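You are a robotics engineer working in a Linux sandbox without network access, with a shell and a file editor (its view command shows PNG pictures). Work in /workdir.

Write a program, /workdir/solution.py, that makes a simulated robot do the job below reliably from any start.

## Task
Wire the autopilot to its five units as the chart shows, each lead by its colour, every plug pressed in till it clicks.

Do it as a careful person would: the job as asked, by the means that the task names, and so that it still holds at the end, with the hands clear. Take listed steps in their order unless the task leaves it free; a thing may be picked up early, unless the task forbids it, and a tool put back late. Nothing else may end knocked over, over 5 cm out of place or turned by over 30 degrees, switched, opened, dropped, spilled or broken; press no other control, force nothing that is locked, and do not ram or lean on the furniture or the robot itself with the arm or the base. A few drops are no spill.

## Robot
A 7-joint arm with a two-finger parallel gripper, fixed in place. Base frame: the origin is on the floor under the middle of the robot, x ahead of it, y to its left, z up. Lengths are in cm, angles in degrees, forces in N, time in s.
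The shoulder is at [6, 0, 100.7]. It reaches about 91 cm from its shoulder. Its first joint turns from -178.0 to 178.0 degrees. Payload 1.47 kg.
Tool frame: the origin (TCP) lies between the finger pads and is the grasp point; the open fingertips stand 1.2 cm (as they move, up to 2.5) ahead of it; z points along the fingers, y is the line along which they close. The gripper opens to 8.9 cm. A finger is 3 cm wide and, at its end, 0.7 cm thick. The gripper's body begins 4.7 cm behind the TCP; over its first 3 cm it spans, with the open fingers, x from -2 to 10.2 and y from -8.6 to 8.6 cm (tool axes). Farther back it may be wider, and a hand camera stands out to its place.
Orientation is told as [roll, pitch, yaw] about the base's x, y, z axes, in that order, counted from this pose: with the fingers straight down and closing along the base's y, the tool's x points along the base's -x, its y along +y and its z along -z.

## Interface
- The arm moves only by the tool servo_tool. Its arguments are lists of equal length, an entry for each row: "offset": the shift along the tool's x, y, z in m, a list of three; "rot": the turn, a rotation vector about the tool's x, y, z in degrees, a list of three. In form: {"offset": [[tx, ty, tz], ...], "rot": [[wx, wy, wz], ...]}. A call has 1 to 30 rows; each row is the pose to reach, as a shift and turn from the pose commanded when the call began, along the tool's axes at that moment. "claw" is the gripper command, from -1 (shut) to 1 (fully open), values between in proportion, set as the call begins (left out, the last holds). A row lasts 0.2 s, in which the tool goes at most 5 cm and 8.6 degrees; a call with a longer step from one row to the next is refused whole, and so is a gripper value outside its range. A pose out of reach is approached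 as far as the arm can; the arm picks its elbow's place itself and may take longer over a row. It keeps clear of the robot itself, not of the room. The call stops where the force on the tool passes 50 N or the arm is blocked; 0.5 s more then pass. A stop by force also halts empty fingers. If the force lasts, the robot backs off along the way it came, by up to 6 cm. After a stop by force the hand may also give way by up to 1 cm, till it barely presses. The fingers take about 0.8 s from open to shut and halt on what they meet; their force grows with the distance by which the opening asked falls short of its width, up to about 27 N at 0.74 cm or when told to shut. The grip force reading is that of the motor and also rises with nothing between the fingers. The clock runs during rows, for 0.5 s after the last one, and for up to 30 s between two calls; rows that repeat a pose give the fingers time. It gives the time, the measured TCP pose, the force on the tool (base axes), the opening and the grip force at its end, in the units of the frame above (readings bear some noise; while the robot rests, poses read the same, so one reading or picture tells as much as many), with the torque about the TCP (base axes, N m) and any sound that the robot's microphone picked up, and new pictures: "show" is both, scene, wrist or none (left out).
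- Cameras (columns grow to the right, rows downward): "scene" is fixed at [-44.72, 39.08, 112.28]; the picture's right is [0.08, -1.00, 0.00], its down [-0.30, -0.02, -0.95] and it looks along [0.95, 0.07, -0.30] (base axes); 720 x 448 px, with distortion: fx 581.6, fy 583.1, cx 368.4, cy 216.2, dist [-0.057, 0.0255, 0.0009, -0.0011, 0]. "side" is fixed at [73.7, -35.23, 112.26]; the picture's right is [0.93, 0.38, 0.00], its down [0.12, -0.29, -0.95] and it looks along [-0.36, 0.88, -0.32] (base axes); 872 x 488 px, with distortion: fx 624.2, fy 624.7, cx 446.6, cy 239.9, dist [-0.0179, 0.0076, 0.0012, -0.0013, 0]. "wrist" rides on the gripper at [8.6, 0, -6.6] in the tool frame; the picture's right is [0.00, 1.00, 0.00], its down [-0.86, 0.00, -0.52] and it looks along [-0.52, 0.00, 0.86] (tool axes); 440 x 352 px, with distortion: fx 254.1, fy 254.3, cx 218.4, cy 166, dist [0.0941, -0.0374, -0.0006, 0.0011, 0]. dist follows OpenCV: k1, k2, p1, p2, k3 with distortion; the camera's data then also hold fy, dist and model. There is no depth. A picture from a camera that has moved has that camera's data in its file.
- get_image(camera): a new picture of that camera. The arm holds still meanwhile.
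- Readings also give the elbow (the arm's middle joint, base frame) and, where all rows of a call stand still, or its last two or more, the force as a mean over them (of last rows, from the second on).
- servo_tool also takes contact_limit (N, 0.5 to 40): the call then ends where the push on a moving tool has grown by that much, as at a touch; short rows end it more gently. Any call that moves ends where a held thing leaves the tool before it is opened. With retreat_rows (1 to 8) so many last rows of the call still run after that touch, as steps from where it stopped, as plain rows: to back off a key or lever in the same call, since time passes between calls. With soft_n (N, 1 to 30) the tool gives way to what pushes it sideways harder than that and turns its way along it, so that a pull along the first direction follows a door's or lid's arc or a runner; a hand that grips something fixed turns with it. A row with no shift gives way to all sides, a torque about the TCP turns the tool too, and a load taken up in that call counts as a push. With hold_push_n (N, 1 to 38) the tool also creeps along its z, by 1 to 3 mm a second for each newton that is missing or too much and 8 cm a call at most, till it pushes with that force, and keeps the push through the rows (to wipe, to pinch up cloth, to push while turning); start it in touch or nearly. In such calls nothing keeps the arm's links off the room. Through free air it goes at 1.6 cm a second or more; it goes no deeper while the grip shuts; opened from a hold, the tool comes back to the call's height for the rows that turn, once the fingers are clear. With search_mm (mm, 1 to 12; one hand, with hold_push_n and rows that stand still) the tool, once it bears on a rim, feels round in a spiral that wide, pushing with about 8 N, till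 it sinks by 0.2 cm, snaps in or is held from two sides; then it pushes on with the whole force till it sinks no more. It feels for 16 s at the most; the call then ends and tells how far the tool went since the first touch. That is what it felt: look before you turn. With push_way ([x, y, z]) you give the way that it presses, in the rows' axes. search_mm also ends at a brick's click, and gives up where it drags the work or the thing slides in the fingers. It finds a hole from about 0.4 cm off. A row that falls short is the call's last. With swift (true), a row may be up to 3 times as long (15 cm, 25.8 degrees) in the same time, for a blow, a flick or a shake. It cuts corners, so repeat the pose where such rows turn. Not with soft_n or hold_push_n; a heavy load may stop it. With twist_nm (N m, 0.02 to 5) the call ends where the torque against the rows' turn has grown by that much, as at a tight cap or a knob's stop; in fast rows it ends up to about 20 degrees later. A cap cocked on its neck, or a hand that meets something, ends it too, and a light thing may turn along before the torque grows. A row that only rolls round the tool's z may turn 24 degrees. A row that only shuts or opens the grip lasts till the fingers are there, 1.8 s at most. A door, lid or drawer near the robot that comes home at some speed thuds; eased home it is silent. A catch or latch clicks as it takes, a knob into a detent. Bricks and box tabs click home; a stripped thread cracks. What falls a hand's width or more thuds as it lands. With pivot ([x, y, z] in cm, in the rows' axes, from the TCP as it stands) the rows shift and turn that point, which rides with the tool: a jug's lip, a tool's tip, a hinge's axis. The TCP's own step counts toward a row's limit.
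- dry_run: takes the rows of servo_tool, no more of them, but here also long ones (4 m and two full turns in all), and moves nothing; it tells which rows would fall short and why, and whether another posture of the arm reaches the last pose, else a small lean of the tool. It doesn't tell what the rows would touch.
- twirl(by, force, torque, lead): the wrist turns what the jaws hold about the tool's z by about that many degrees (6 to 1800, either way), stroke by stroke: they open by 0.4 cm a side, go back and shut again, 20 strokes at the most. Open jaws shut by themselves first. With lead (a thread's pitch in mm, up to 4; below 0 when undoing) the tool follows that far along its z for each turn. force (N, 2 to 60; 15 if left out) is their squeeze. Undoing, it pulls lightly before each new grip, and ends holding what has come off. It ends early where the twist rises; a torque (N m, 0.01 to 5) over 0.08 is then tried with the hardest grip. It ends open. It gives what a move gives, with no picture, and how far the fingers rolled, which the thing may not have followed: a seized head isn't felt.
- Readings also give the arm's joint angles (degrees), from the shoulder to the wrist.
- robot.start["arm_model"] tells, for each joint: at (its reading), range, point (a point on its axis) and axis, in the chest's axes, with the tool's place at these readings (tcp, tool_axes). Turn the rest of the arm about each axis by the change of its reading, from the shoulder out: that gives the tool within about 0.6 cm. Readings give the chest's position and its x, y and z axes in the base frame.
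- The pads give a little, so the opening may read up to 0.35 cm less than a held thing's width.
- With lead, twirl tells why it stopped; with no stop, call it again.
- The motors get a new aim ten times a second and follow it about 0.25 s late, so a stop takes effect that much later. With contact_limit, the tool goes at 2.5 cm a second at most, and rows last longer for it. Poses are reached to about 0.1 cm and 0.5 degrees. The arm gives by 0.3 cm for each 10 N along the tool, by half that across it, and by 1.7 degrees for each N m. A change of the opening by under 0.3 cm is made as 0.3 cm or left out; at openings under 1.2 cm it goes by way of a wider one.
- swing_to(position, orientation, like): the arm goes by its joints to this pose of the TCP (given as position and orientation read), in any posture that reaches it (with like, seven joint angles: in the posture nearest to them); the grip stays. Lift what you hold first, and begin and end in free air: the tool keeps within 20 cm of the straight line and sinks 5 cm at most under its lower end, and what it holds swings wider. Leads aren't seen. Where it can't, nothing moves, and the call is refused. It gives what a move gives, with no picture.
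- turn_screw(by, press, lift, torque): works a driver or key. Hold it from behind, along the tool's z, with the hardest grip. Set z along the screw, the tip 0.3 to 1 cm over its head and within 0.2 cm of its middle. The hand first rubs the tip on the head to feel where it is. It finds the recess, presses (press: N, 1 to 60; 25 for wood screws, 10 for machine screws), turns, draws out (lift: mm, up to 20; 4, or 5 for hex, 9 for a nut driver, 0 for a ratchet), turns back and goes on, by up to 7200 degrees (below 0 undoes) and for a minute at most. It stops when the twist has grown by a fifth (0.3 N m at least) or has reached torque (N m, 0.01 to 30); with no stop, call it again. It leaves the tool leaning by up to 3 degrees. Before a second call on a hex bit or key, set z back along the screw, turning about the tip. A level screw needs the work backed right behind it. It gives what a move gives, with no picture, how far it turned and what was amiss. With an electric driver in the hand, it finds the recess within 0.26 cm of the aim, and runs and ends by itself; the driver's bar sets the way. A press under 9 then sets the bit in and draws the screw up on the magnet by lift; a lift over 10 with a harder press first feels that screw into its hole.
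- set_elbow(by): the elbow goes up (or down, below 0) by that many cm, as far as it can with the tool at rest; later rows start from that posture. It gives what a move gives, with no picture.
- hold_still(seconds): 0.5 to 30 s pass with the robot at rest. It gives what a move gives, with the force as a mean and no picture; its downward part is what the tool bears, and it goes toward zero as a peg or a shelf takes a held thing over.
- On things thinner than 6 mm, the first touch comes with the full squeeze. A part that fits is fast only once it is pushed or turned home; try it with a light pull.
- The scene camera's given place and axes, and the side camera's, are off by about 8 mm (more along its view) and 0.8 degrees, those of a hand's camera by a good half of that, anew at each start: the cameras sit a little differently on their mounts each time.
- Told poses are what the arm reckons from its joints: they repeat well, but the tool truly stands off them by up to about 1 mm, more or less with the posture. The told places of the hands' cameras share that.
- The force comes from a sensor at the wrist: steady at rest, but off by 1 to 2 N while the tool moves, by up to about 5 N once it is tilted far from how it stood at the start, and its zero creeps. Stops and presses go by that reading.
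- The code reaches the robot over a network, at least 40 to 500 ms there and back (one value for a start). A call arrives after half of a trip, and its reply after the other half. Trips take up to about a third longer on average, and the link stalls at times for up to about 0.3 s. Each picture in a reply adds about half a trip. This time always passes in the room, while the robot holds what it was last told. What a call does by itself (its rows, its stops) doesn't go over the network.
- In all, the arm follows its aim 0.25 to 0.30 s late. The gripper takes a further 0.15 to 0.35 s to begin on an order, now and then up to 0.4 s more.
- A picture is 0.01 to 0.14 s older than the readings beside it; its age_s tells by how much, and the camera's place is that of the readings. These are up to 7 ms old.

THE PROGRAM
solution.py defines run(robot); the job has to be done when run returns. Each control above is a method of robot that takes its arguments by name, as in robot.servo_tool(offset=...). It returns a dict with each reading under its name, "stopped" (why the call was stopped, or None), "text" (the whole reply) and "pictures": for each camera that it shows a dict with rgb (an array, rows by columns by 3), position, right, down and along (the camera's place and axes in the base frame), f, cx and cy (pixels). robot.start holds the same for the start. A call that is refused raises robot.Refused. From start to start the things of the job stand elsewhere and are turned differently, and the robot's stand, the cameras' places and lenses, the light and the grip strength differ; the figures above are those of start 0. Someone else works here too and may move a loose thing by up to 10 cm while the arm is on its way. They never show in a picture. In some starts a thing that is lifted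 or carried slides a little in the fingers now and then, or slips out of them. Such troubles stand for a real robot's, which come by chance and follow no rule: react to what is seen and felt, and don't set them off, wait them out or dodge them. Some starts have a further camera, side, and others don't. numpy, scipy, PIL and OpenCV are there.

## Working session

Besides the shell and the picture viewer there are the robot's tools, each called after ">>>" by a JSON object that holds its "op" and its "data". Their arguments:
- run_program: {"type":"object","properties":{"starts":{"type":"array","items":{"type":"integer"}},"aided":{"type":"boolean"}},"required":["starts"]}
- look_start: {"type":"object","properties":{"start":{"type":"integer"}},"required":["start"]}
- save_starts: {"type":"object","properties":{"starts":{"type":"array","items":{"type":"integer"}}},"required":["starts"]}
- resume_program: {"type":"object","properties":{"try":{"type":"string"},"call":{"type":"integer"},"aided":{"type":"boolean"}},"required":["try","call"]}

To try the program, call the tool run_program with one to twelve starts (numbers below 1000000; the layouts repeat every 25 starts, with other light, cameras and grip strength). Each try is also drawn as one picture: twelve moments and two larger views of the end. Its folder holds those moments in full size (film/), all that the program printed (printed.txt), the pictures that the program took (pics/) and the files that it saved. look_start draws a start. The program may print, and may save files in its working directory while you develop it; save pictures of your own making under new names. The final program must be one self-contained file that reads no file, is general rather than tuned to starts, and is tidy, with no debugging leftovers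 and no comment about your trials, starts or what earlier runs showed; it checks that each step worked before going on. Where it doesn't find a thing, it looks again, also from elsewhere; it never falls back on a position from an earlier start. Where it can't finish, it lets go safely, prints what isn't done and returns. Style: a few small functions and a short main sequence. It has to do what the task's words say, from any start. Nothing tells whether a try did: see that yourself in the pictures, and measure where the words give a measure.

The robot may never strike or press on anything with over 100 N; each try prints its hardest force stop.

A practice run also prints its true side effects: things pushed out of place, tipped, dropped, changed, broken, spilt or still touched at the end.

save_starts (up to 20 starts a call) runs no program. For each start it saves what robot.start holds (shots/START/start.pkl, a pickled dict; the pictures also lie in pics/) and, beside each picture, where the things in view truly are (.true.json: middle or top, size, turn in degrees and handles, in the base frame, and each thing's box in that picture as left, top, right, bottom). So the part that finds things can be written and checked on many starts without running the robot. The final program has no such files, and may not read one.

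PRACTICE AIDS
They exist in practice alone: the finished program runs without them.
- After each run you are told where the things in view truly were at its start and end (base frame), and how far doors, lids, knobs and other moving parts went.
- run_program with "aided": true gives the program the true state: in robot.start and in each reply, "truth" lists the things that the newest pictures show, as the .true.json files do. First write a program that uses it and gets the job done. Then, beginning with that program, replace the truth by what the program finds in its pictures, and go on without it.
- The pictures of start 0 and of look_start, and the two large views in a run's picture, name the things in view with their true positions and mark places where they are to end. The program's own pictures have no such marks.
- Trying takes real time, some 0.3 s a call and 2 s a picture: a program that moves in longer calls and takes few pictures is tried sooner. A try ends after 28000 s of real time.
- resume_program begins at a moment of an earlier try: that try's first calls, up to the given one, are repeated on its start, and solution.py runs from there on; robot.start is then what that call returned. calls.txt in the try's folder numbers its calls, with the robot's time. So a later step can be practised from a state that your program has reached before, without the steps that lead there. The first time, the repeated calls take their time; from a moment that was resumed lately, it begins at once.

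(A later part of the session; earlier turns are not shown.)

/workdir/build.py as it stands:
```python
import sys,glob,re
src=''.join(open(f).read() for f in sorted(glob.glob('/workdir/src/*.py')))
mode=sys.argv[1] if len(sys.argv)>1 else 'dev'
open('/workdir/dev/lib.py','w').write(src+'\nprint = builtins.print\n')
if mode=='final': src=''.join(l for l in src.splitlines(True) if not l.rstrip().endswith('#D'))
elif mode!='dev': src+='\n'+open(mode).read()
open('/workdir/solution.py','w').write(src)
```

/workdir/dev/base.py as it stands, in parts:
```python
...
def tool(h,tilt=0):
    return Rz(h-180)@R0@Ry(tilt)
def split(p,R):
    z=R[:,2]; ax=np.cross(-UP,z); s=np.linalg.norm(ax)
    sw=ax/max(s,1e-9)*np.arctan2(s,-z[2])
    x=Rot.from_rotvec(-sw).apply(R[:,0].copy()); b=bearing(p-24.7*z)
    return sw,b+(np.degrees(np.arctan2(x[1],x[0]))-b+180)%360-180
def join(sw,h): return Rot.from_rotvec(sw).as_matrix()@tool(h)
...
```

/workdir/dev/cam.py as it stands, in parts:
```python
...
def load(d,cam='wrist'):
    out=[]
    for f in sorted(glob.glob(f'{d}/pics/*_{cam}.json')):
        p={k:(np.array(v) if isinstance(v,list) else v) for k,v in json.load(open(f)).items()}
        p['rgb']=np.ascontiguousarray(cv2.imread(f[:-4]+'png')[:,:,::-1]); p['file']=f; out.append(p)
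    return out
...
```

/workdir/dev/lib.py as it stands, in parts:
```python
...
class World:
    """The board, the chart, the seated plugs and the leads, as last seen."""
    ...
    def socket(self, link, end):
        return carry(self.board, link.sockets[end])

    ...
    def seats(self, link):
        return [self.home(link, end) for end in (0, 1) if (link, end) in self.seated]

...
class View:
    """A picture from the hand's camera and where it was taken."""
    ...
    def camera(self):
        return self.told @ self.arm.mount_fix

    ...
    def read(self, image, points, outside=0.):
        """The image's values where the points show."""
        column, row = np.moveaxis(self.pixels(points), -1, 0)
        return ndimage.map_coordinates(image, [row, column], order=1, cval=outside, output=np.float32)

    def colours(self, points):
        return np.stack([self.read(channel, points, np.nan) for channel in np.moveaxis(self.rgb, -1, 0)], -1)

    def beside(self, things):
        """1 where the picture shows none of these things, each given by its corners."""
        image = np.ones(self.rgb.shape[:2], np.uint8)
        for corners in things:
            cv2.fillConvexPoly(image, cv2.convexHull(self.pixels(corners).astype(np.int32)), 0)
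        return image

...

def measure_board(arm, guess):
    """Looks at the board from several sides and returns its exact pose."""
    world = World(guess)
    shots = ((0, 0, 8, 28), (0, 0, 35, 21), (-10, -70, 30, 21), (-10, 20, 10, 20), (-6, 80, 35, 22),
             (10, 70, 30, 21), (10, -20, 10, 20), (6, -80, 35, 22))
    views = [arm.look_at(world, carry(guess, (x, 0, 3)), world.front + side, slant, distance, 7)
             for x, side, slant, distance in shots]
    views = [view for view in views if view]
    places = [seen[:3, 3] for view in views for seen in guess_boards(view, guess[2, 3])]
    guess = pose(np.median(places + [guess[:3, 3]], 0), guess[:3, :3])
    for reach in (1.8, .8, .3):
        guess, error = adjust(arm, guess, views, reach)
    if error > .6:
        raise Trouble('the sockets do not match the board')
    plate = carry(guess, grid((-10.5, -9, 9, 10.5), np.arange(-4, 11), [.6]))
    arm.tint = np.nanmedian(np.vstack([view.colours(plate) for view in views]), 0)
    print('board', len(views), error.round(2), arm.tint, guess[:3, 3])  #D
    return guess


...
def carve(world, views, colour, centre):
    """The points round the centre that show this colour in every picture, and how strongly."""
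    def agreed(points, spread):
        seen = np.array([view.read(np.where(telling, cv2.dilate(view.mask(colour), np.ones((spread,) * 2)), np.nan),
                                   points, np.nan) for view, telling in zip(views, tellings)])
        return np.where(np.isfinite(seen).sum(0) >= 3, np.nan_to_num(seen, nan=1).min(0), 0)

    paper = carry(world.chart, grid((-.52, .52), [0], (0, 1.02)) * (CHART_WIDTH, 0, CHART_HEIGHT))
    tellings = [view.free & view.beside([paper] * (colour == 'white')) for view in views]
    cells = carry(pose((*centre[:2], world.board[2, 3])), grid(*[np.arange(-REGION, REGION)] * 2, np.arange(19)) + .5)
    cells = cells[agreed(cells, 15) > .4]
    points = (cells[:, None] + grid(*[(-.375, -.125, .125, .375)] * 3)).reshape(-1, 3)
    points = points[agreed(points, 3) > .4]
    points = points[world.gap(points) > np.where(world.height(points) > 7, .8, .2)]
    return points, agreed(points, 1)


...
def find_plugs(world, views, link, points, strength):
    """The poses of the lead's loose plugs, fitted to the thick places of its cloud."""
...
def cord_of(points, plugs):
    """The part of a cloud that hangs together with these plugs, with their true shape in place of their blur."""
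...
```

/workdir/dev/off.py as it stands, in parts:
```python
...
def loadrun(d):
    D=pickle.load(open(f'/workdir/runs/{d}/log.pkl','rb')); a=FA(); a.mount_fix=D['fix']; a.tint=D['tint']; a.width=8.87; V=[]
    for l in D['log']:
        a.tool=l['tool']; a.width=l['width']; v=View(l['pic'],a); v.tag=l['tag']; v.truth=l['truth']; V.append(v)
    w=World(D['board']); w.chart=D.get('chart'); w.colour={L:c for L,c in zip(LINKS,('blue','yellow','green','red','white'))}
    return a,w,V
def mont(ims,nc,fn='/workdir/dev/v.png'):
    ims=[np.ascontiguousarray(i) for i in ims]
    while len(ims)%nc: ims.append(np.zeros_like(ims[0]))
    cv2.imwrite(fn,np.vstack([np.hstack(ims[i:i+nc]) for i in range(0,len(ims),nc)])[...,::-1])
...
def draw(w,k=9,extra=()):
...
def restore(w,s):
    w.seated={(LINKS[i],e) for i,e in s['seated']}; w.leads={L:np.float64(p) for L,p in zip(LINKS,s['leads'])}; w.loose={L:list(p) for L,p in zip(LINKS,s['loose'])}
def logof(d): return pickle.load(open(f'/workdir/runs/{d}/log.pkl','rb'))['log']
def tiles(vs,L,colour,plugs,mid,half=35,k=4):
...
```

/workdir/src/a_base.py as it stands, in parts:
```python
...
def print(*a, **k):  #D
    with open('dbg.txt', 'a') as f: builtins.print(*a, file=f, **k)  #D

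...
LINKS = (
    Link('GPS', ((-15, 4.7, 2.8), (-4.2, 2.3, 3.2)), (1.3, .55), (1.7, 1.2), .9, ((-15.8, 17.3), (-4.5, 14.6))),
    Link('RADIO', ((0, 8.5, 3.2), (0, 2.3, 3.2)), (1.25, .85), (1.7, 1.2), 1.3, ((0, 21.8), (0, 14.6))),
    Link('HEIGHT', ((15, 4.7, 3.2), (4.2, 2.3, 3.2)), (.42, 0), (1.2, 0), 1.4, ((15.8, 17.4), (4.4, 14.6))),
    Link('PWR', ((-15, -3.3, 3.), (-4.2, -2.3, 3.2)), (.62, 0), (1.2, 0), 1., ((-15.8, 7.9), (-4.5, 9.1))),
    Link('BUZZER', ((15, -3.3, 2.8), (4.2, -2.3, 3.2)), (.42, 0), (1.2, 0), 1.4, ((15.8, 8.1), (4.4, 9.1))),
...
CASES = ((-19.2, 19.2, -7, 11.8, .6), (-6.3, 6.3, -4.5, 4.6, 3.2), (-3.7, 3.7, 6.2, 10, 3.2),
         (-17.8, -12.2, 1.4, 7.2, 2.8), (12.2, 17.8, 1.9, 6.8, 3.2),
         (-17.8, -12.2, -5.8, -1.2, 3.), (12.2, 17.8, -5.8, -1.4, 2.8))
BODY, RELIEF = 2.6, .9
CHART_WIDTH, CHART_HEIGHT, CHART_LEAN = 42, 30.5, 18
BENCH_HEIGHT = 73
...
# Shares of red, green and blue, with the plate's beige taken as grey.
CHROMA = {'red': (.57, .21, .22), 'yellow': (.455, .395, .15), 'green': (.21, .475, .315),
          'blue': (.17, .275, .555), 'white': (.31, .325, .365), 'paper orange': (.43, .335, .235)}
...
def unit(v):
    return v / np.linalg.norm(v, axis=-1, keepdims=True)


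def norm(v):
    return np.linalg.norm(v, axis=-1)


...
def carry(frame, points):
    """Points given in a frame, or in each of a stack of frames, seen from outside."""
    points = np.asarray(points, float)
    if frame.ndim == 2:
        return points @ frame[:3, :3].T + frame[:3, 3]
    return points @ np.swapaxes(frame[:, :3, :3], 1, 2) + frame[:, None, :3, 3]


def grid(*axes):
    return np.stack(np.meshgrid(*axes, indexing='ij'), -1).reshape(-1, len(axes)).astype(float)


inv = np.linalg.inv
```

View /workdir/dev/v.png

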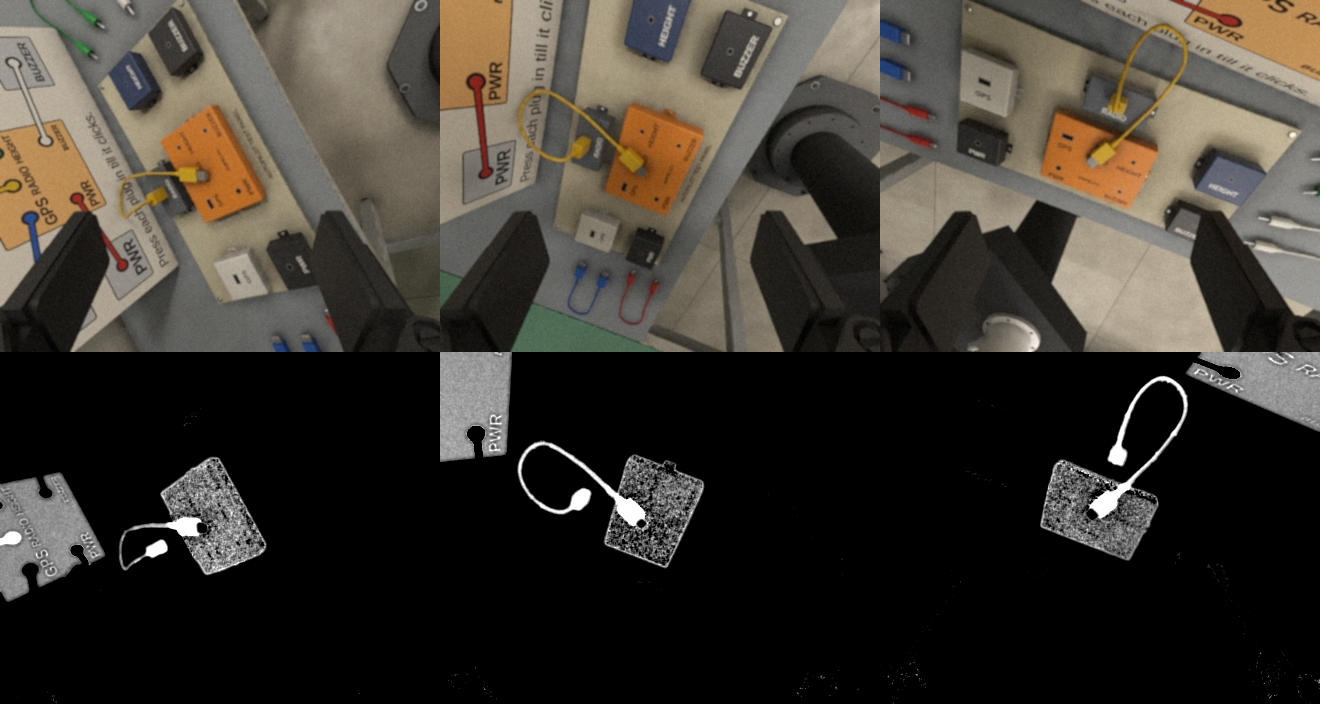

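```bash
cd /workdir/dev && cat > t41.py <<'E'
import sys; sys.path.insert(0,'/workdir/dev')
from off import *
def hs(c,tint):
    l=c/tint; t=l/l.sum(-1,keepdims=True)-np.array(CHROMA['white'])
    x=(2*t[...,0]-t[...,1]-t[...,2])/6**.5; y=(t[...,1]-t[...,2])/2**.5
    return np.degrees(np.arctan2(y,x)),np.hypot(x,y)
for d in sorted(glob.glob('/workdir/runs/04[56]_*')):
    d=d.split('/')[-1]; arm,w,V=loadrun(d); G=logof(d)
    vs=[v for v in V if v.tag in('inspect','done')]
    for v in vs+V[:18]: v.rgb=cv2.GaussianBlur(np.float32(v.rgb),(0,0),.5)
    def S(P,vs,q=(5,50,95)):
        c=np.vstack([v.colours(P)[v.read(v.free,P)>.99] for v in vs]); c=c[np.isfinite(c[:,0])]; h,s=hs(c,arm.tint); k=s>.1
        return np.percentile(h[k],q).round().astype(int).tolist(),np.median(s).round(2)
    ap=S(carry(w.board,grid(np.arange(-5.5,5.6,.5),(-3.9,3.9),[3.2])),V[1:9])
    side=S(carry(w.board,grid(np.arange(-5,5.1,.5),[-4.5],[1.5,2,2.5])),[v for v in vs if carry(inv(w.board),v.camera[:3,3])[1]<-12],(25,50,75))
    ch=S(carry(w.chart,grid(np.arange(-3,3.1,.5),[0],[7,7.5])),V[9:10])
    y=S(np.vstack([w.socket(LINKS[1],e)+grid((-.2,.2),(-.2,.2),(1.,1.3,1.6)) for e in (0,1)]),vs[-10:],(15,50,85))
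    r=S(np.vstack([w.socket(LINKS[3],e)+grid((-.2,.2),(-.2,.2),(1.,1.3,1.6)) for e in (0,1)]),vs[-10:],(15,50,85))
    print(d[-3:],'ap',*ap,'side',*side,'chart',*ch,'y',*y,'r',*r)
for c in CHROMA: print(c,hs(np.array(CHROMA[c]),1))
E
python3 t41.py
```

```text
200 ap [28, 30, 32] 0.27 side [30, 30, 31] 0.27 chart [35, 36, 37] 0.15 y [40, 45, 48] 0.34 r [5, 6, 8] 0.39
202 ap [27, 29, 31] 0.27 side [29, 30, 30] 0.28 chart [33, 34, 34] 0.16 y [39, 44, 47] 0.35 r [5, 6, 7] 0.42
205 ap [27, 29, 31] 0.27 side [30, 30, 30] 0.29 chart [34, 35, 36] 0.16 y [41, 46, 48] 0.35 r [5, 6, 8] 0.41
206 ap [28, 31, 32] 0.27 side [29, 30, 30] 0.28 chart [35, 36, 37] 0.15 y [38, 45, 48] 0.33 r [5, 6, 8] 0.4
207 ap [28, 31, 32] 0.27 side [29, 30, 30] 0.28 chart [34, 36, 38] 0.16 y [37, 44, 48] 0.33 r [5, 6, 8] 0.4
208 ap [28, 30, 31] 0.26 side [30, 30, 30] 0.27 chart [35, 36, 36] 0.15 y [40, 46, 48] 0.33 r [5, 6, 8] 0.39
209 ap [29, 31, 32] 0.27 side [30, 30, 31] 0.27 chart [35, 37, 37] 0.15 y [40, 46, 48] 0.35 r [5, 6, 8] 0.39
210 ap [26, 29, 30] 0.27 side [29, 30, 31] 0.28 chart [33, 34, 35] 0.16 y [41, 44, 48] 0.34 r [5, 6, 7] 0.41
211 ap [27, 30, 32] 0.28 side [29, 30, 31] 0.26 chart [35, 36, 37] 0.16 y [39, 45, 48] 0.35 r [5, 6, 9] 0.4
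212 ap [27, 30, 31] 0.27 side [30, 31, 31] 0.28 chart [34, 35, 36] 0.16 y [39, 45, 48] 0.34 r [5, 6, 8] 0.41
218 ap [27, 30, 31] 0.26 side [29, 30, 30] 0.27 chart [33, 36, 37] 0.16 y [40, 45, 48] 0.33 r [4, 6, 8] 0.4Traceback (most recent call last):
  File "/workdir/dev/t41.py", line 16, in <module>
    ch=S(carry(w.chart,grid(np.arange(-3,3.1,.5),[0],[7,7.5])),V[9:10])
  File "/workdir/dev/t41.py", line 13, in S
    return np.percentile(h[k],q).round().astype(int).tolist(),np.median(s).round(2)
           ~~~~~~~~~~~~~^^^^^^^^
    return _quantile_unchecked(
        a, q, axis, out, overwrite_input, method, keepdims, weights)
    return _ureduce(a,
                    func=_quantile_ureduce_func,
    ...<5 lines>...
                    overwrite_input=overwrite_input,
                    method=method)
    r = func(a, **kwargs)
    result = _quantile(arr,
                       quantiles=q,
    ...<2 lines>...
                       out=out,
                       weights=wgt)
    slices_having_nans = np.isnan(arr[-1, ...])
                                  ~~~^^^^^^^^^
IndexError: index -1 is out of bounds for axis 0 with size 0
```

```bash
cd /workdir/dev && sed -i 's/k=s>.1$/k=(s>.1)|((s>.1).sum()==0)/; s/V\[9:10\])/V[7:11])/; s/04\[56\]_/046_/' t41.py && python3 t41.py
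```

```text
226 ap [28, 31, 32] 0.27 side [30, 30, 31] 0.26 chart [35, 36, 37] 0.15 y [38, 45, 48] 0.33 r [5, 6, 8] 0.38
228 ap [28, 30, 32] 0.26 side [30, 30, 31] 0.27 chart [35, 36, 37] 0.15 y [40, 45, 47] 0.34 r [5, 7, 8] 0.4
229 ap [30, 33, 34] 0.27 side [32, 32, 33] 0.27 chart [39, 40, 42] 0.14 y [42, 48, 50] 0.34 r [5, 7, 10] 0.39
238 ap [27, 30, 31] 0.27 side [30, 30, 31] 0.28 chart [33, 35, 37] 0.15 y [41, 45, 48] 0.35 r [5, 6, 8] 0.41
239 ap [27, 30, 31] 0.27 side [29, 30, 30] 0.28 chart [34, 36, 36] 0.15 y [39, 44, 47] 0.33 r [4, 6, 8] 0.41
240 ap [27, 30, 31] 0.27 side [30, 30, 31] 0.28 chart [33, 34, 35] 0.16 y [41, 45, 47] 0.36 r [5, 7, 8] 0.43
241 ap [28, 30, 31] 0.27 side [30, 30, 31] 0.29 chart [34, 36, 36] 0.15 y [40, 45, 48] 0.34 r [5, 6, 8] 0.4
242 ap [28, 31, 32] 0.26 side [30, 30, 31] 0.28 chart [35, 36, 37] 0.15 y [40, 46, 48] 0.33 r [5, 6, 8] 0.39
244 ap [27, 29, 31] 0.28 side [29, 30, 31] 0.28 chart [33, 34, 35] 0.16 y [41, 46, 47] 0.34 r [5, 6, 8] 0.42
245 ap [27, 30, 31] 0.28 side [29, 30, 30] 0.29 chart [33, 35, 36] 0.16 y [39, 44, 47] 0.35 r [5, 6, 8] 0.41
246 ap [26, 29, 30] 0.27 side [29, 30, 30] 0.29 chart [33, 34, 35] 0.15 y [40, 46, 47] 0.35 r [4, 5, 7] 0.41
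249 ap [27, 29, 31] 0.27 side [29, 30, 30] 0.28 chart [33, 35, 35] 0.15 y [40, 45, 47] 0.33 r [4, 6, 8] 0.4
red (np.float64(3.8112610494643615), np.float64(0.319139467944659))
yellow (np.float64(48.612890201962195), np.float64(0.2686075203712659))
green (np.float64(130.89339464913093), np.float64(0.18708286933869706))
blue (np.float64(-135.29534430140473), np.float64(0.2412467616362964))
white (np.float64(0.0), np.float64(0.0))
paper orange (np.float64(33.963234967449786), np.float64(0.1772004514666935))
```

```bash
cd /workdir/dev && python3 - <<'E'
import sys; sys.path.insert(0,'/workdir/dev')
from off import *
ims=[]
for d in ('046_start229','046_start238','046_start244','045_start207'):
    arm,w,V=loadrun(d); G=logof(d)
    n=[(len(g['state']['leads'][4]),i) for i,g in enumerate(G) if 'state' in g]; c,i=max(n); print(d,c,i,[a for a,_ in n][::3])
    restore(w,G[i]['state']); im=draw(w,5); ims.append(im)
mont(ims,2)
E
```

```text
046_start229 11762 450 [869, 930, 511, 511, 511, 511, 511, 511, 722, 853, 848, 861, 864, 3720, 4128, 3625, 2141, 7597, 8561, 4923, 5249, 8631, 866, 3548, 649, 1405, 913, 2858, 1424, 1448, 437]
046_start238 2720 88 [806, 796, 793, 830, 1733]
046_start244 2792 140 [775, 836, 738, 725, 765, 283]
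045_start207 3381 72 [841, 837, 906, 971]
```

View /workdir/dev/v.png

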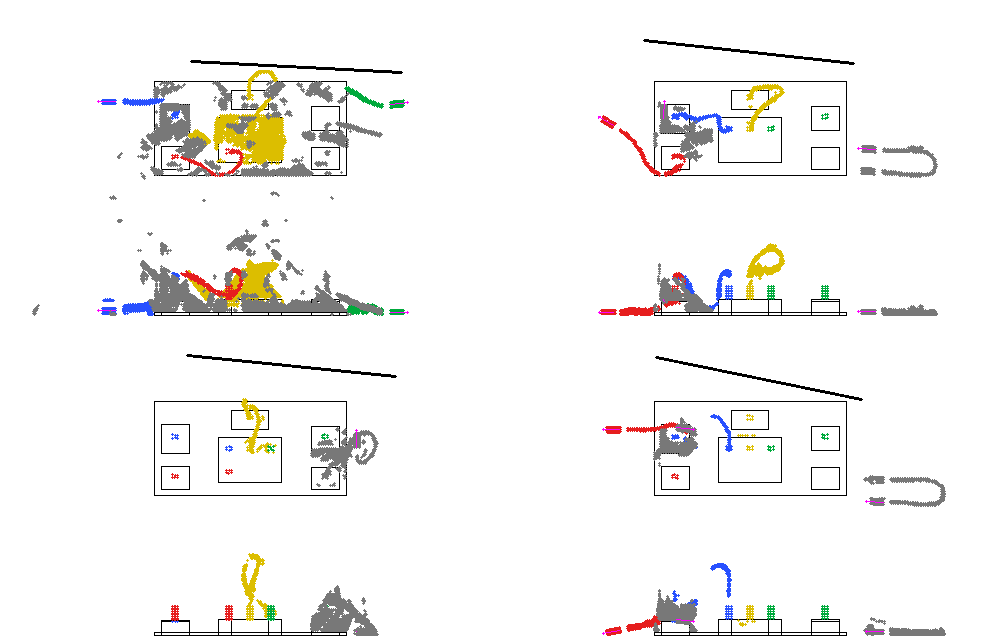

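```bash
cd /workdir/dev && cat > t42.py <<'E'
import sys; sys.path.insert(0,'/workdir/dev')
from off import *
W=np.array(CHROMA['white']); ax=W-1/3
for d in sorted(glob.glob('/workdir/runs/04[56]_*')):
    d=d.split('/')[-1]; arm,w,V=loadrun(d); G=logof(d)
    for v in V: v.rgb=cv2.blur(np.float32(v.rgb),(3,3))
    def S(P,vs,q=(10,50,90)):
        c=np.vstack([v.colours(P)[v.read(v.free,P)>.99] for v in vs]); c=c[np.isfinite(c[:,0])]/arm.tint
        t=(c/c.sum(1,keepdims=True)-1/3)@ax/(ax@ax); lev=(c/W).min(1)/3
        return ' '.join(f'{x:.2f}' for x in np.r_[np.percentile(lev,q),np.percentile(t,q)])
    first=[v for v in V if v.tag=='first']; later=[v for v in V if v.tag in('done','locate')][:12]
    T={tuple(t['centre']) for t in first[0].truth+first[1].truth if t['name']=='white plug'}
    pl=S(carry(w.board,grid((-10.5,-9,9,10.5),np.arange(-4,11),[.6])),first+later)
    tb=S(carry(w.board,grid(np.arange(21,40),(12,13,14),[0])),first[:4])
    wp=S(np.array(list(T)),first[:4],(0,50,100)) if T else ''
    ws=S(np.vstack([w.socket(LINKS[4],e)+grid([0],[0],(.8,1.3,1.8)) for e in (0,1)]),[v for v in V if v.tag=='done'][-8:],(20,50,80))
    print(d[-3:],'plate',pl,'| table',*tb.split()[1::3],'| plug',wp,'| seated',ws)
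E
python3 t42.py
```

```text
200 plate 0.66 0.98 1.12 -0.03 0.16 0.30 | table 0.80 1.55 | plug 1.11 1.23 1.42 0.85 0.94 0.99 | seated 0.58 0.79 1.09 -0.36 0.53 0.82
202 plate 0.67 0.88 1.01 -0.07 0.05 0.18 | table 0.76 1.58 | plug 1.05 1.18 1.52 0.87 0.94 1.00 | seated 0.58 0.69 1.01 -0.36 0.47 0.76
205 plate 0.69 0.89 1.02 -0.36 0.04 0.13 | table 0.76 1.56 | plug 1.06 1.25 1.42 0.83 0.96 1.01 | seated 0.60 0.82 1.08 -0.01 0.47 0.75
206 plate 0.70 0.93 1.08 -0.16 0.05 0.20 | table 0.88 1.45 | plug 1.07 1.28 1.43 0.80 0.84 0.88 | seated 0.57 0.71 0.95 -0.41 0.30 0.64
207 plate 0.66 0.91 1.09 -0.26 0.07 0.22 | table 0.91 1.43 | plug 1.00 1.26 1.54 0.72 0.86 0.93 | seated 0.61 0.88 1.04 -0.13 0.42 0.69
208 plate 0.76 0.94 1.06 0.00 0.17 0.30 | table 0.91 1.56 | plug 1.08 1.22 1.52 0.93 0.97 1.04 | seated 0.64 0.89 1.11 0.06 0.45 0.84
209 plate 0.76 0.92 1.04 -0.01 0.17 0.34 | table 0.95 1.52 | plug 1.14 1.32 1.50 0.90 0.97 1.09 | seated 0.60 0.82 1.05 -0.35 0.35 0.81
210 plate 0.67 0.92 1.05 -0.06 0.10 0.23 | table 0.83 1.60 | plug 1.15 1.31 1.64 0.92 0.95 1.02 | seated 0.62 0.80 1.07 -0.11 0.44 0.73
211 plate 0.68 0.96 1.11 -0.12 0.12 0.23 | table 0.90 1.58 | plug 1.14 1.31 1.49 0.87 1.00 1.07 | seated 0.60 0.81 1.05 -0.19 0.42 0.75
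212 plate 0.75 0.90 1.03 -0.00 0.11 0.27 | table 0.91 1.63 | plug 1.02 1.31 1.49 0.94 0.99 1.06 | seated 0.58 0.81 0.98 -0.16 0.46 0.78
218 plate 0.64 0.95 1.05 -0.69 0.11 0.47 | table 0.88 1.45 | plug 1.02 1.37 1.50 0.70 0.87 0.88 | seated 0.62 0.76 1.01 -0.18 0.37 0.65
223 plate 0.71 0.91 1.05 -0.09 0.08 0.27 | table 0.84 1.53 | plug 1.00 1.27 1.42 0.82 0.88 0.90 | seated 0.60 0.77 1.00 -0.49 0.44 0.76
226 plate 0.80 1.00 1.13 -0.06 0.20 0.33 | table 1.00 1.59 | plug 1.25 1.49 1.60 0.90 1.05 1.11 | seated 0.67 0.97 1.11 -0.14 0.57 0.81
228 plate 0.75 0.96 1.10 -0.09 0.15 0.31 | table 0.87 1.53 | plug 1.12 1.36 1.56 0.82 0.98 1.04 | seated 0.63 0.79 1.18 -0.61 0.37 0.74
229 plate 0.82 1.05 1.20 0.25 0.44 0.59 | table 0.79 1.86 | plug 1.29 1.35 1.43 1.30 1.34 1.39 | seated 0.57 0.80 1.14 -1.05 0.77 1.05
238 plate 0.76 0.94 1.04 -0.03 0.09 0.18 | table 0.86 1.58 | plug 1.22 1.30 1.34 0.85 1.02 1.06 | seated 0.62 0.73 0.92 -0.23 0.51 0.73
239 plate 0.72 0.91 1.07 -0.11 0.09 0.24 | table 0.86 1.58 | plug 1.09 1.19 1.43 0.84 0.92 0.96 | seated 0.61 0.88 1.07 -0.32 0.39 0.79
240 plate 0.71 0.92 1.03 -0.06 0.06 0.19 | table 0.90 1.59 | plug 1.04 1.39 1.60 0.84 1.04 1.12 | seated 0.56 0.69 0.87 -0.60 0.38 0.77
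241 plate 0.76 0.94 1.06 -0.04 0.09 0.20 | table 0.86 1.55 | plug 1.02 1.24 1.45 0.79 0.92 1.02 | seated 0.56 0.74 0.95 -0.59 0.38 0.74
242 plate 0.66 0.89 0.99 -0.10 0.07 0.22 | table 0.82 1.47 | plug 1.03 1.20 1.32 0.80 0.91 0.95 | seated 0.56 0.69 0.94 -0.75 0.29 0.59
244 plate 0.76 0.94 1.06 -0.05 0.10 0.28 | table 0.82 1.64 | plug 1.20 1.34 1.66 0.93 1.01 1.07 | seated 0.66 0.78 1.10 -0.25 0.40 0.79
245 plate 0.72 0.92 1.04 -0.09 0.10 0.23 | table 0.86 1.56 | plug 1.21 1.35 1.54 0.97 1.02 1.06 | seated 0.60 0.79 1.13 -0.31 0.41 0.83
246 plate 0.75 0.89 1.02 -0.07 0.04 0.19 | table 0.82 1.58 | plug 0.87 1.21 1.46 0.81 0.86 0.99 | seated 0.56 0.83 1.11 -0.47 0.41 0.80
249 plate 0.69 0.90 1.02 -0.11 0.04 0.13 | table 0.87 1.58 | plug 1.10 1.26 1.54 0.88 0.93 1.01 | seated 0.64 0.84 1.05 -0.04 0.56 0.77
```

```bash
cd /workdir/dev && cat > t43.py <<'E'
import sys; sys.path.insert(0,'/workdir/dev')
from off import *
W=np.array(CHROMA['white']); ax=W-1/3
for d in ('046_start229','046_start226','046_start240','045_start206','046_start244'):
    arm,w,V=loadrun(d)
    def S(P,v):
        c=v.colours(P)[v.read(v.free,P)>.99]; c=c[np.isfinite(c[:,0])]/arm.tint
        if len(c)<5: return np.nan
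        c=np.median(c,0); return (c/c.sum()-1/3)@ax/(ax@ax)
    P=carry(w.board,grid((-10.5,-9,9,10.5),np.arange(-4,11),[.6]))
    P2=carry(w.board,grid(np.r_[-18:-7,8:19],(9,10,11),[.6]))
    T=carry(w.board,grid(np.r_[-40:-21,21:40],(12,13,14),[0]))
    print(d); 
    for Q in (P,P2,T): print(np.array([S(Q,v) for v in V[:26]]))
    print([ (x,round(np.nanmedian([S(carry(w.board,grid([x],np.arange(-5,11),[.6])),v) for v in V[10:40]]),2)) for x in (-18.6,-11.5,-10,-8.5,8.5,10,11.5,18.6)])
E
python3 t43.py 2>&1 | sed 's/np.float64//g'
```

```text
046_start229
[0.46 0.47 0.32 0.32 0.25 0.32 0.09 0.28 0.44 0.35 0.37 0.43 0.3  0.42 0.49 0.43 0.49 0.43  nan  nan 0.56 0.56 0.58 0.26  nan  nan]
[0.51 0.49 0.29 0.42 0.27 0.33 0.39 0.45 0.56 0.35 0.5  0.44 0.29 0.45 0.44 0.45 0.53 0.52  nan  nan 0.48 0.42 0.54 0.57 0.52 0.57]
[ 1.78  1.86  1.78  1.9   1.68  1.89   nan  1.93  1.88  1.8   1.91  1.76  1.79  1.83  1.82  1.74  1.83  1.85  0.96 -0.55  1.76  1.59  1.65  1.78  1.69  1.29]
[(-18.6, (0.41)), (-11.5, (0.54)), (-10, (0.46)), (-8.5, (0.43)), (8.5, (0.32)), (10, (0.47)), (11.5, (0.4)), (18.6, (1.59))]
046_start226
[ 0.15  0.17  0.16  0.06 -0.06  0.05 -0.11 -0.18  0.27  0.21  0.06  0.15 -0.05 -0.04  0.25 -0.06  0.26 -0.2    nan   nan  0.22  0.24  0.25  0.3   0.32   nan]
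[ 0.19  0.28  0.19  0.22 -0.1   0.08  0.1   0.27  0.23  0.2   0.23  0.13  0.06  0.17  0.17 -0.07  0.23  0.29   nan   nan  0.18  0.14  0.2   0.32  0.27  0.26]
[1.56 1.61 1.58 1.53 1.42 1.   1.63 1.62 1.6  1.55 1.61 1.56 1.58 1.57 1.31 0.48 0.8  1.22 0.29 0.36 1.46 1.04 1.27 1.52 1.15 0.48]
[(-18.6, (0.15)), (-11.5, (0.22)), (-10, (0.2)), (-8.5, (0.15)), (8.5, (0.02)), (10, (0.21)), (11.5, (0.1)), (18.6, (0.48))]
046_start240
[ 0.02  0.07 -0.01 -0.13  0.1   0.   -0.08 -0.03  0.05  0.    0.08 -0.06 -0.04  0.05  0.17  0.    0.16 -0.29   nan   nan  0.06  0.05  0.16 -0.03  0.11  0.13]
[ 0.06  0.05  0.01  0.06  0.08  0.04  0.05  0.01  0.06  0.04  0.07  0.05  0.02  0.02  0.06  0.01  0.13  0.06   nan   nan  0.07 -0.03  0.08  0.17  0.06  0.09]
[1.63 1.6  1.72  nan  nan 1.58 1.58 1.61 1.62 1.66 1.58 1.61 1.6  1.59 1.6  1.6  1.59 1.6  1.61 1.68 1.62 1.52 1.55 1.55 1.51 1.6 ]
[(-18.6, (0.14)), (-11.5, (0.11)), (-10, (0.11)), (-8.5, (0.09)), (8.5, (-0.04)), (10, (0.02)), (11.5, (0.11)), (18.6, (1.59))]
045_start206
[ 0.08  0.04  0.    0.08  0.1   0.   -0.21 -0.    0.09 -0.17 -0.1   0.04 -0.07 -0.12  0.09 -0.02  0.19 -0.29  0.29   nan  0.1  -0.08  0.19 -0.02  0.83  0.6 ]
[ 0.07  0.06  0.05  0.05  0.03 -0.04  0.02  0.08  0.08 -0.14  0.11  0.05  0.01  0.03  0.16 -0.17  0.2   0.14  0.15   nan  0.   -0.23  0.12  0.13  0.04 -0.13]
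[1.22  nan 1.41 1.46 1.04 1.29 1.5  1.45 1.45 1.42 1.42 1.23 1.48 1.45 1.32 0.49 1.29 1.29 1.28 0.82 1.37 1.43 1.37 1.36 1.18 0.73]
[(-18.6, (0.0)), (-11.5, (0.11)), (-10, (0.03)), (-8.5, (-0.02)), (8.5, (-0.02)), (10, (0.05)), (11.5, (-0.02)), (18.6, (1.19))]
046_start244
[ 0.1   0.07  0.07 -0.11  0.15  0.09 -0.2   0.09  0.08  0.05  0.13 -0.14 -0.05   nan  0.23  0.01  0.23 -0.2   0.24  0.2  -0.6   0.1   0.06  0.08  0.17 -0.18]
[ 0.1   0.07 -0.08  0.04  0.07  0.01  0.05  0.09  0.15  0.1   0.06  0.05  0.07 -0.01  0.03 -0.05  0.08  0.14  0.15  0.16 -0.06  0.06  0.07  0.04  0.11 -0.08]
[1.58  nan  nan  nan  nan 1.29  nan 1.65 1.61 1.67 1.65 1.64 1.61 1.62 1.53 1.23 1.38 1.47 1.57  nan  nan 1.67 1.64  nan  nan  nan]
[(-18.6, (0.23)), (-11.5, (0.21)), (-10, (0.17)), (-8.5, (0.08)), (8.5, (0.02)), (10, (0.09)), (11.5, (0.08)), (18.6, (0.56))]
```

```bash
cd /workdir && cp dev/lib.py dev/lib_old.py && python3 - <<'E'
def sub(p,a,b):
    s=open(p).read(); assert s.count(a)==1,(p,a,s.count(a)); open(p,'w').write(s.replace(a,b))
e='src/e_see.py'
sub(e,"""    plate = carry(guess, grid((-10.5, -9, 9, 10.5), np.arange(-4, 11), [.6]))
    arm.tint = np.nanmedian(np.vstack([view.colours(plate) for view in views]), 0)
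""","""    arm.tint = plate_colour(guess, views)
""")
sub(e,'''def measure_board(''','''def plate_colour(board, views):
    """The colour of the plate where it is well lit, at its middling brightness."""
    plate = carry(board, grid((-10.5, -9, 9, 10.5), np.arange(-4, 11), [.6]))
    seen = np.vstack([view.colours(plate) for view in views])
    middling = np.nanmedian(norm(seen))
    return middling * np.median(unit(seen[norm(seen) > middling]), 0)


def measure_board(''')
sub('src/a_base.py',"'yellow': (.455, .395, .15)","'yellow': (.448, .404, .148)")
sub('src/f_leads.py',"""    tellings = [view.free & view.beside([paper] * (colour == 'white')) for view in views]
""","""    gps = carry(world.board, grid(PALE_CASE[:2], PALE_CASE[2:4], (0, PALE_CASE[4])))
    tellings = [view.free & view.beside([paper, gps] * (colour == 'white')) for view in views]
""")
sub('src/a_base.py',"BODY, RELIEF = 2.6, .9\n","PALE_CASE = CASES[3]\nBODY, RELIEF = 2.6, .9\n")
E
python3 build.py; cd dev; cat > reg.py <<'E'
# usage: reg.py libname step runs...  -> survey regression against the truth
import sys,glob,importlib,pickle,numpy as np,builtins
sys.path.insert(0,'/workdir/dev'); B=importlib.import_module(sys.argv[1]); B.print=lambda *a,**k:None
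from numpy.linalg import norm
class FA: pass
out=[]
for f in sorted(sum((glob.glob(f'/workdir/runs/{p}*/log.pkl') for p in sys.argv[3:]),[])):
    D=pickle.load(open(f,'rb')); a=FA(); a.mount_fix=D['fix']; a.tint=D['tint']; G=D['log']
    def view(l):
        a.tool=l['tool']; a.width=l['width']; return B.View(l['pic'],a)
    w=B.World(D['board']); w.chart=D['chart']; w.colour=dict(zip(B.LINKS,('blue','yellow','green','red','white')))
    if hasattr(B,'plate_colour'): a.tint=B.plate_colour(w.board,[view(l) for l in G if l['tag']==''][1:-1])
    S=[i for i,l in enumerate(G) if 'centre' in l]; step=max(int(sys.argv[2]),len(S)//10)
    for i in S[int(f[-9])%step::step]:
        ls=G[i+1-G[i]['n']:i+1]; vs=[view(l) for l in ls]; c=G[i]['centre']; w.seated={(B.LINKS[k],e) for k,e in G[i]['before']['seated']}
        for L in B.LINKS:
            col=w.colour[L]; T={}
            for l in ls:
                for t in l['truth']:
                    if t['name']==col+' plug': T.setdefault(tuple(np.round(t['centre'],1)),[]).append(t)
            T=[np.array(k) for k,v in T.items() if len(v)>=3 and all(norm(np.array(k)-s[:3,3]-B.UP*.7)>.6 for s in w.seats(L))]
            P,s=B.carve(w,vs,col,c); F=B.find_plugs(w,vs,L,P,s); M=[B.carry(p,-B.UP*(B.BODY-L.pin)/2) for p in F]
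            errs=[min([norm(m-t) for m in M],default=9) for t in T if abs(t-c)[:2].max()<17]
            allT=[t['centre'] for l in ls for t in l['truth'] if t['name']==col+' plug']
            false=sum(min([norm(m-t) for t in allT],default=9)>1.5 for m in M)
            out.append((f[14:26],i,col,errs,false,len(B.cord_of(P,F+w.seats(L))),len(P)))
pickle.dump(out,open(f'/workdir/dev/reg_{sys.argv[1]}.pkl','wb'))
for col in ('blue','yellow','green','red','white'):
    o=[x for x in out if x[2]==col]; e=np.array(sum((x[3] for x in o),[])); n=np.array([x[5] for x in o])
    print(col,'true',len(e),'missed',(e>1.5).sum(),'err',np.percentile(e[e<1.5],[50,90,98]).round(2),'false',sum(x[4] for x in o),'cloud',np.percentile(n,[50,80,95,100]).astype(int),'raw',np.percentile([x[6] for x in o],[50,80,95,100]).astype(int))
E
export OMP_NUM_THREADS=1 OPENBLAS_NUM_THREADS=1; (time python3 reg.py lib_old 3 046 045_start207 045_start208 045_start211) > reg_old.txt 2>&1 & (time python3 reg.py lib 3 046 045_start207 045_start208 045_start211) > reg_new.txt 2>&1; wait; cat reg_old.txt reg_new.txt
```

```text
Still running in the background as job /tmp/bash_jobs.1000/3e444623b76b (pid 9046).
```

```bash
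cd /workdir; grep -n " plan \|TROUBLE\|UNPLUG\|UNSEAT\|LIFT\|put \|HEARD\|ready\|blocked\|HOLE\|rise" runs/046_start246/dbg.txt | sed -n '/white 0 plan/,$p' | cut -c1-150 | head -75
```

```text
69:white 0 plan c5 g0 a14A b-1 w1.2 at[27 -1] y-165 dip0 roll-0 rest[31  6] y-72 move none t 1053.8 n 84
70:   HEARD pop, pop, thud, thud 1063.7
71:   ready 0.91 0.93 [-0.    0.04  0.02] true[-0.09  0.15  0.05] tilt 90 vs 90
77:white 1 plan c5 g0 a60B b0 w1.2 at[35  8] y17 dip23 roll0 move none t 1169.3 n 91
78:   ready 0.97 0.86 [-0.   -0.11 -0.11] true[-0.24 -0.03  0.09] tilt 70 vs 67
85:  TROUBLE the plug did not click t 1334.3
86:   put c85 g0 a60B b0 w1.2 at[35  8] y17 dip23 roll0 rest[34 -3] y0
89:   rise stopped 19.0 6.0 stopped in row 2: the held thing left the tool; the commanded pose is 
90:   rise stopped 16.0 13.0 stopped in row 4: the force on the tool changed by as much as was aske
91:   rise stopped 10.0 16.0 stopped in row 3: the force on the tool changed by as much as was aske
92:   HEARD pop 1392.0
93:  HOLE y0 1
94:  HOLE w0 1
95:white 1 plan c4 g0 a14A b0 w1.2 at[ 32 -10] y153 dip0 roll-0 move none t 1407.2 n 99
96:   ready 0.55 0.96 [ 0.    0.12 -0.6 ] true[-0.09 -0.05  0.81] tilt 90 vs 90
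103:  UNSEATED y0 4
104:  UNSEATED w0 4
105:  UNSEATED y1 3
106:white 0 plan c13 g7 a43A b-1 w1.2 at[9 0] y25 dip27 roll0 move none t 1507.6 n 106
107:   ready 0.02 0.35 [ 0.   -0.01  0.32] true[-0.43 -0.53 -0.39] tilt 58 vs 63
108:  TROUBLE the plug is not where it was seen t 1523.3
109:white 0 plan c19 g13 a45B b1 w1.2 at[9 0] y25 dip25 roll0 move none t 1554.6 n 111
110:   ready 0.94 0.82 [-0.   -0.2  -0.28] true[-0.57 -0.18  0.09] tilt 58 vs 65
112:  TROUBLE the grip missed the plug t 1581.3
113:white 0 plan c20 g14 a43A b-0 w1.2 at[9 0] y10 dip27 roll0 move none t 1614.4 n 117
114:   ready 0.55 0.85 [ 0.   -0.76 -0.32] true[-0.5   0.02 -0.12] tilt 57 vs 71
115:   blocked [-0.01  0.1  -0.68] [0.8, -0.5, 0.8] None
116:  TROUBLE something is in the way of the fingers t 1635.1
117:white 0 plan c23 g17 a35A b-1 w1.2 at[9 0] y17 dip27 roll0 move none t 1665.2 n 123
118:   ready 0.29 0.44 [-0.   -0.28  0.06] true[-0.54 -0.12 -0.41] tilt 56 vs 63
119:  TROUBLE the plug is not where it was seen t 1680.1
120:white 0 plan c30 g24 a43A b1 w1.2 at[9 0] y16 dip32 roll0 move none t 1707.8 n 128
121:   ready 0.64 0.79 [-0.   -0.23 -0.02] true[-0.35 -0.12 -0.22] tilt 56 vs 58
122:   blocked [-0.07  0.07 -0.71] [0.7, -0.2, 0.6] None
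123:  TROUBLE something is in the way of the fingers t 1732.3
124:white 0 plan c39 g33 a45B b-0 w1.2 at[9 0] y17 dip30 roll0 move none t 1767.5 n 134
125:   ready 0.96 0.81 [-0.   -0.17 -0.27] true[-0.29 -0.1  -0.01] tilt 56 vs 60
127:  TROUBLE the grip missed the plug t 1793.9
128:  UNPLUG white 1
129:white 0 plan c9 g0 a60B b-1 w1.2 at[ 4 -2] y0 dip90 roll0 rest[25  9] y2 move none t 1808.9 n 136
132:   HEARD pop 1840.6
136:white 1 plan c9 g3 a60B b-1 w1.2 at[20  3] y82 dip37 roll-0 move none t 1903.8 n 142
137:   ready 0.64 0.8 [-0.   -0.14  0.15] true[-0.23 -0.17  0.24] tilt 52 vs 53
138:   blocked [ 0.    0.12 -0.54] [1.0, 0.0, -0.2] None
139:  TROUBLE something is in the way of the fingers t 1928.4
140:white 1 plan c11 g4 a43A b-1 w1.2 at[20  3] y83 dip36 roll-0 move none t 1960.8 n 148
141:   ready 0.52 0.28 [-0.    0.41  0.32] true[-0.31 -0.41  0.33] tilt 49 vs 54
142:  TROUBLE the plug is not where it was seen t 1982.7
143:white 1 plan c16 g11 a55B b-1 w1.2 at[20  3] y85 dip38 roll-0 move none t 2041.2 n 157
144:   ready 0.62 0.56 [-0.   -0.09  0.37] true[-0.27 -0.11  0.22] tilt 48 vs 52
145:  TROUBLE the plug is not where it was seen t 2061.1
146:white 1 plan c21 g13 a45B b-1 w1.2 at[20  3] y88 dip41 roll-0 move none t 2167.4 n 174
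147:   ready 0.15 0.06 [-0.    0.78  0.36] true[-0.17 -0.58  0.1 ] tilt 49 vs 50
148:  TROUBLE the plug is not where it was seen t 2187.4
149:  LIFTED 10 b0 5/0.08/5.08 b1 6/0.08/5.15 g0 5/0.98/4.05 g1 7/0.08/5.99 r0 5/0.14/3.44 r1 7/0.06/5.13 w0 5/0.08/5.24
150:yellow 0 plan none move c5 g2 a20B b1 w1.7 at[31  3] y179 dip9 roll2 rest[29  1] y124 t 2274.7 n 189
151:   ready 0.97 0.99 [-0.    0.07  0.02] true[-0.17  0.    0.12] tilt 79 vs 81
153:   put c5 g2 a20B b1 w1.7 at[31  3] y179 dip9 roll2 rest[29  1] y124
154:yellow 0 plan c22 g1 a60B b1 w1.7 at[29  1] y129 dip15 roll27 rest[-16  18] y-103 move none t 2345.9 n 195
155:   ready 0.94 0.97 [-0.   -0.02 -0.03] true[-0.07 -0.08  0.26] tilt 77 vs 75
163:yellow 1 plan none move c19 g3 a20B b0 w1.7 at[-14  18] y155 dip26 roll2 rest[-16  18] y150 t 2463.3 n 202
164:   ready 0.96 0.96 [-0.    0.07  0.07] true[0.   0.   0.16] tilt 65 vs 64
166:   put c19 g3 a20B b0 w1.7 at[-14  18] y155 dip26 roll3 rest[-16  18] y150
168:yellow 1 plan c14 g7 a50B b1 w1.7 at[-16  17] y157 dip33 roll-6 move none t 2528.0 n 208
169:   ready 0.97 0.98 [-0.    0.04  0.04] true[0.   0.05 0.15] tilt 58 vs 58
176:  UNPLUG green 0
177:green 0 plan c2 g0 a60B b1 w1.2 at[15  5] y0 dipnan roll0 move none t 2618.6 n 215
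181:   HEARD pop 2655.6
185:white 1 plan c8 g2 a55B b-1 w1.2 at[20  3] y88 dip37 roll-0 move none t 2774.8 n 233
186:   ready 0.57 0.65 [-0.   -0.09  0.29] true[-0.25 -0.18  0.21] tilt 49 vs 53
187:  TROUBLE the plug is not where it was seen t 2788.2
188:  HOLE b0 1
189:white 1 plan c13 g6 a45B b-1 w1.2 at[20  3] y86 dip39 roll-0 move none t 2838.7 n 242
190:   ready 0.25 0.21 [-0.    0.88  0.22] true[-0.26 -0.83  0.14] tilt 48 vs 54
191:  TROUBLE the plug is not where it was seen t 2851.5
```

```bash
cd /workdir/dev; cat reg_old.txt reg_new.txt; cat > t44.py <<'E'
import sys; sys.path.insert(0,'/workdir/dev')
from off import *
ims=[]
for a in sys.argv[1:]:
    d,ns=a.split(':'); arm,w,V=loadrun(d); arm.tint=plate_colour(w.board,[v for v in V if v.tag==''][1:-1])
    for n in map(int,ns.split(',')):
        v=V[n]; T=[t for t in v.truth if t['name']=='white plug' and t['tilt']>10]
        c=np.array(min(T,key=lambda t:norm(t['centre']-v.tool[:3,3]))['centre']); h=70 if v.tag=='ready' else 35
        ims+=[cv2.resize(i,(220,220),interpolation=cv2.INTER_AREA) for i in tiles([v],LINKS[4],'white',[],c,h,4)]
mont(ims,6)
E
python3 t44.py 046_start246:106,117,142,148,157,174,138,139,140,141,102,103
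```

```text
blue true 21 missed 0 err [0.14 0.2  0.26] false 0 cloud [ 299  725 1035 1514] raw [ 424 1330 2369 3159]
yellow true 21 missed 1 err [0.15 0.25 0.27] false 0 cloud [ 446 1035 1538 9998] raw [  906  2263  5859 15072]
green true 41 missed 9 err [0.1  0.23 0.49] false 0 cloud [ 168  595 1011 2220] raw [ 188 1113 1857 2485]
red true 31 missed 1 err [0.12 0.2  0.27] false 0 cloud [168 595 778 848] raw [ 245  883 1332 1793]
white true 45 missed 4 err [0.16 0.25 0.6 ] false 3 cloud [1234 2510 3860 6348] raw [2088 3264 4933 9623]

real	10m52.852s
user	10m45.750s
sys	0m2.197s
blue true 21 missed 0 err [0.14 0.2  0.26] false 0 cloud [ 284  679  977 1291] raw [ 344 1128 2318 2811]
yellow true 21 missed 0 err [0.14 0.24 0.27] false 0 cloud [ 168  893 1189 7867] raw [ 730 1786 5066 7821]
green true 41 missed 8 err [0.12 0.22 0.27] false 0 cloud [ 168  448  980 2188] raw [ 173  999 1833 2398]
red true 31 missed 1 err [0.12 0.2  0.27] false 0 cloud [168 649 796 863] raw [ 250  908 1398 1831]
white true 45 missed 5 err [0.16 0.25 0.54] false 0 cloud [ 483  933 1488 1863] raw [ 695 1710 2445 3004]

real	6m34.393s
user	6m27.526s
sys	0m1.958s
```

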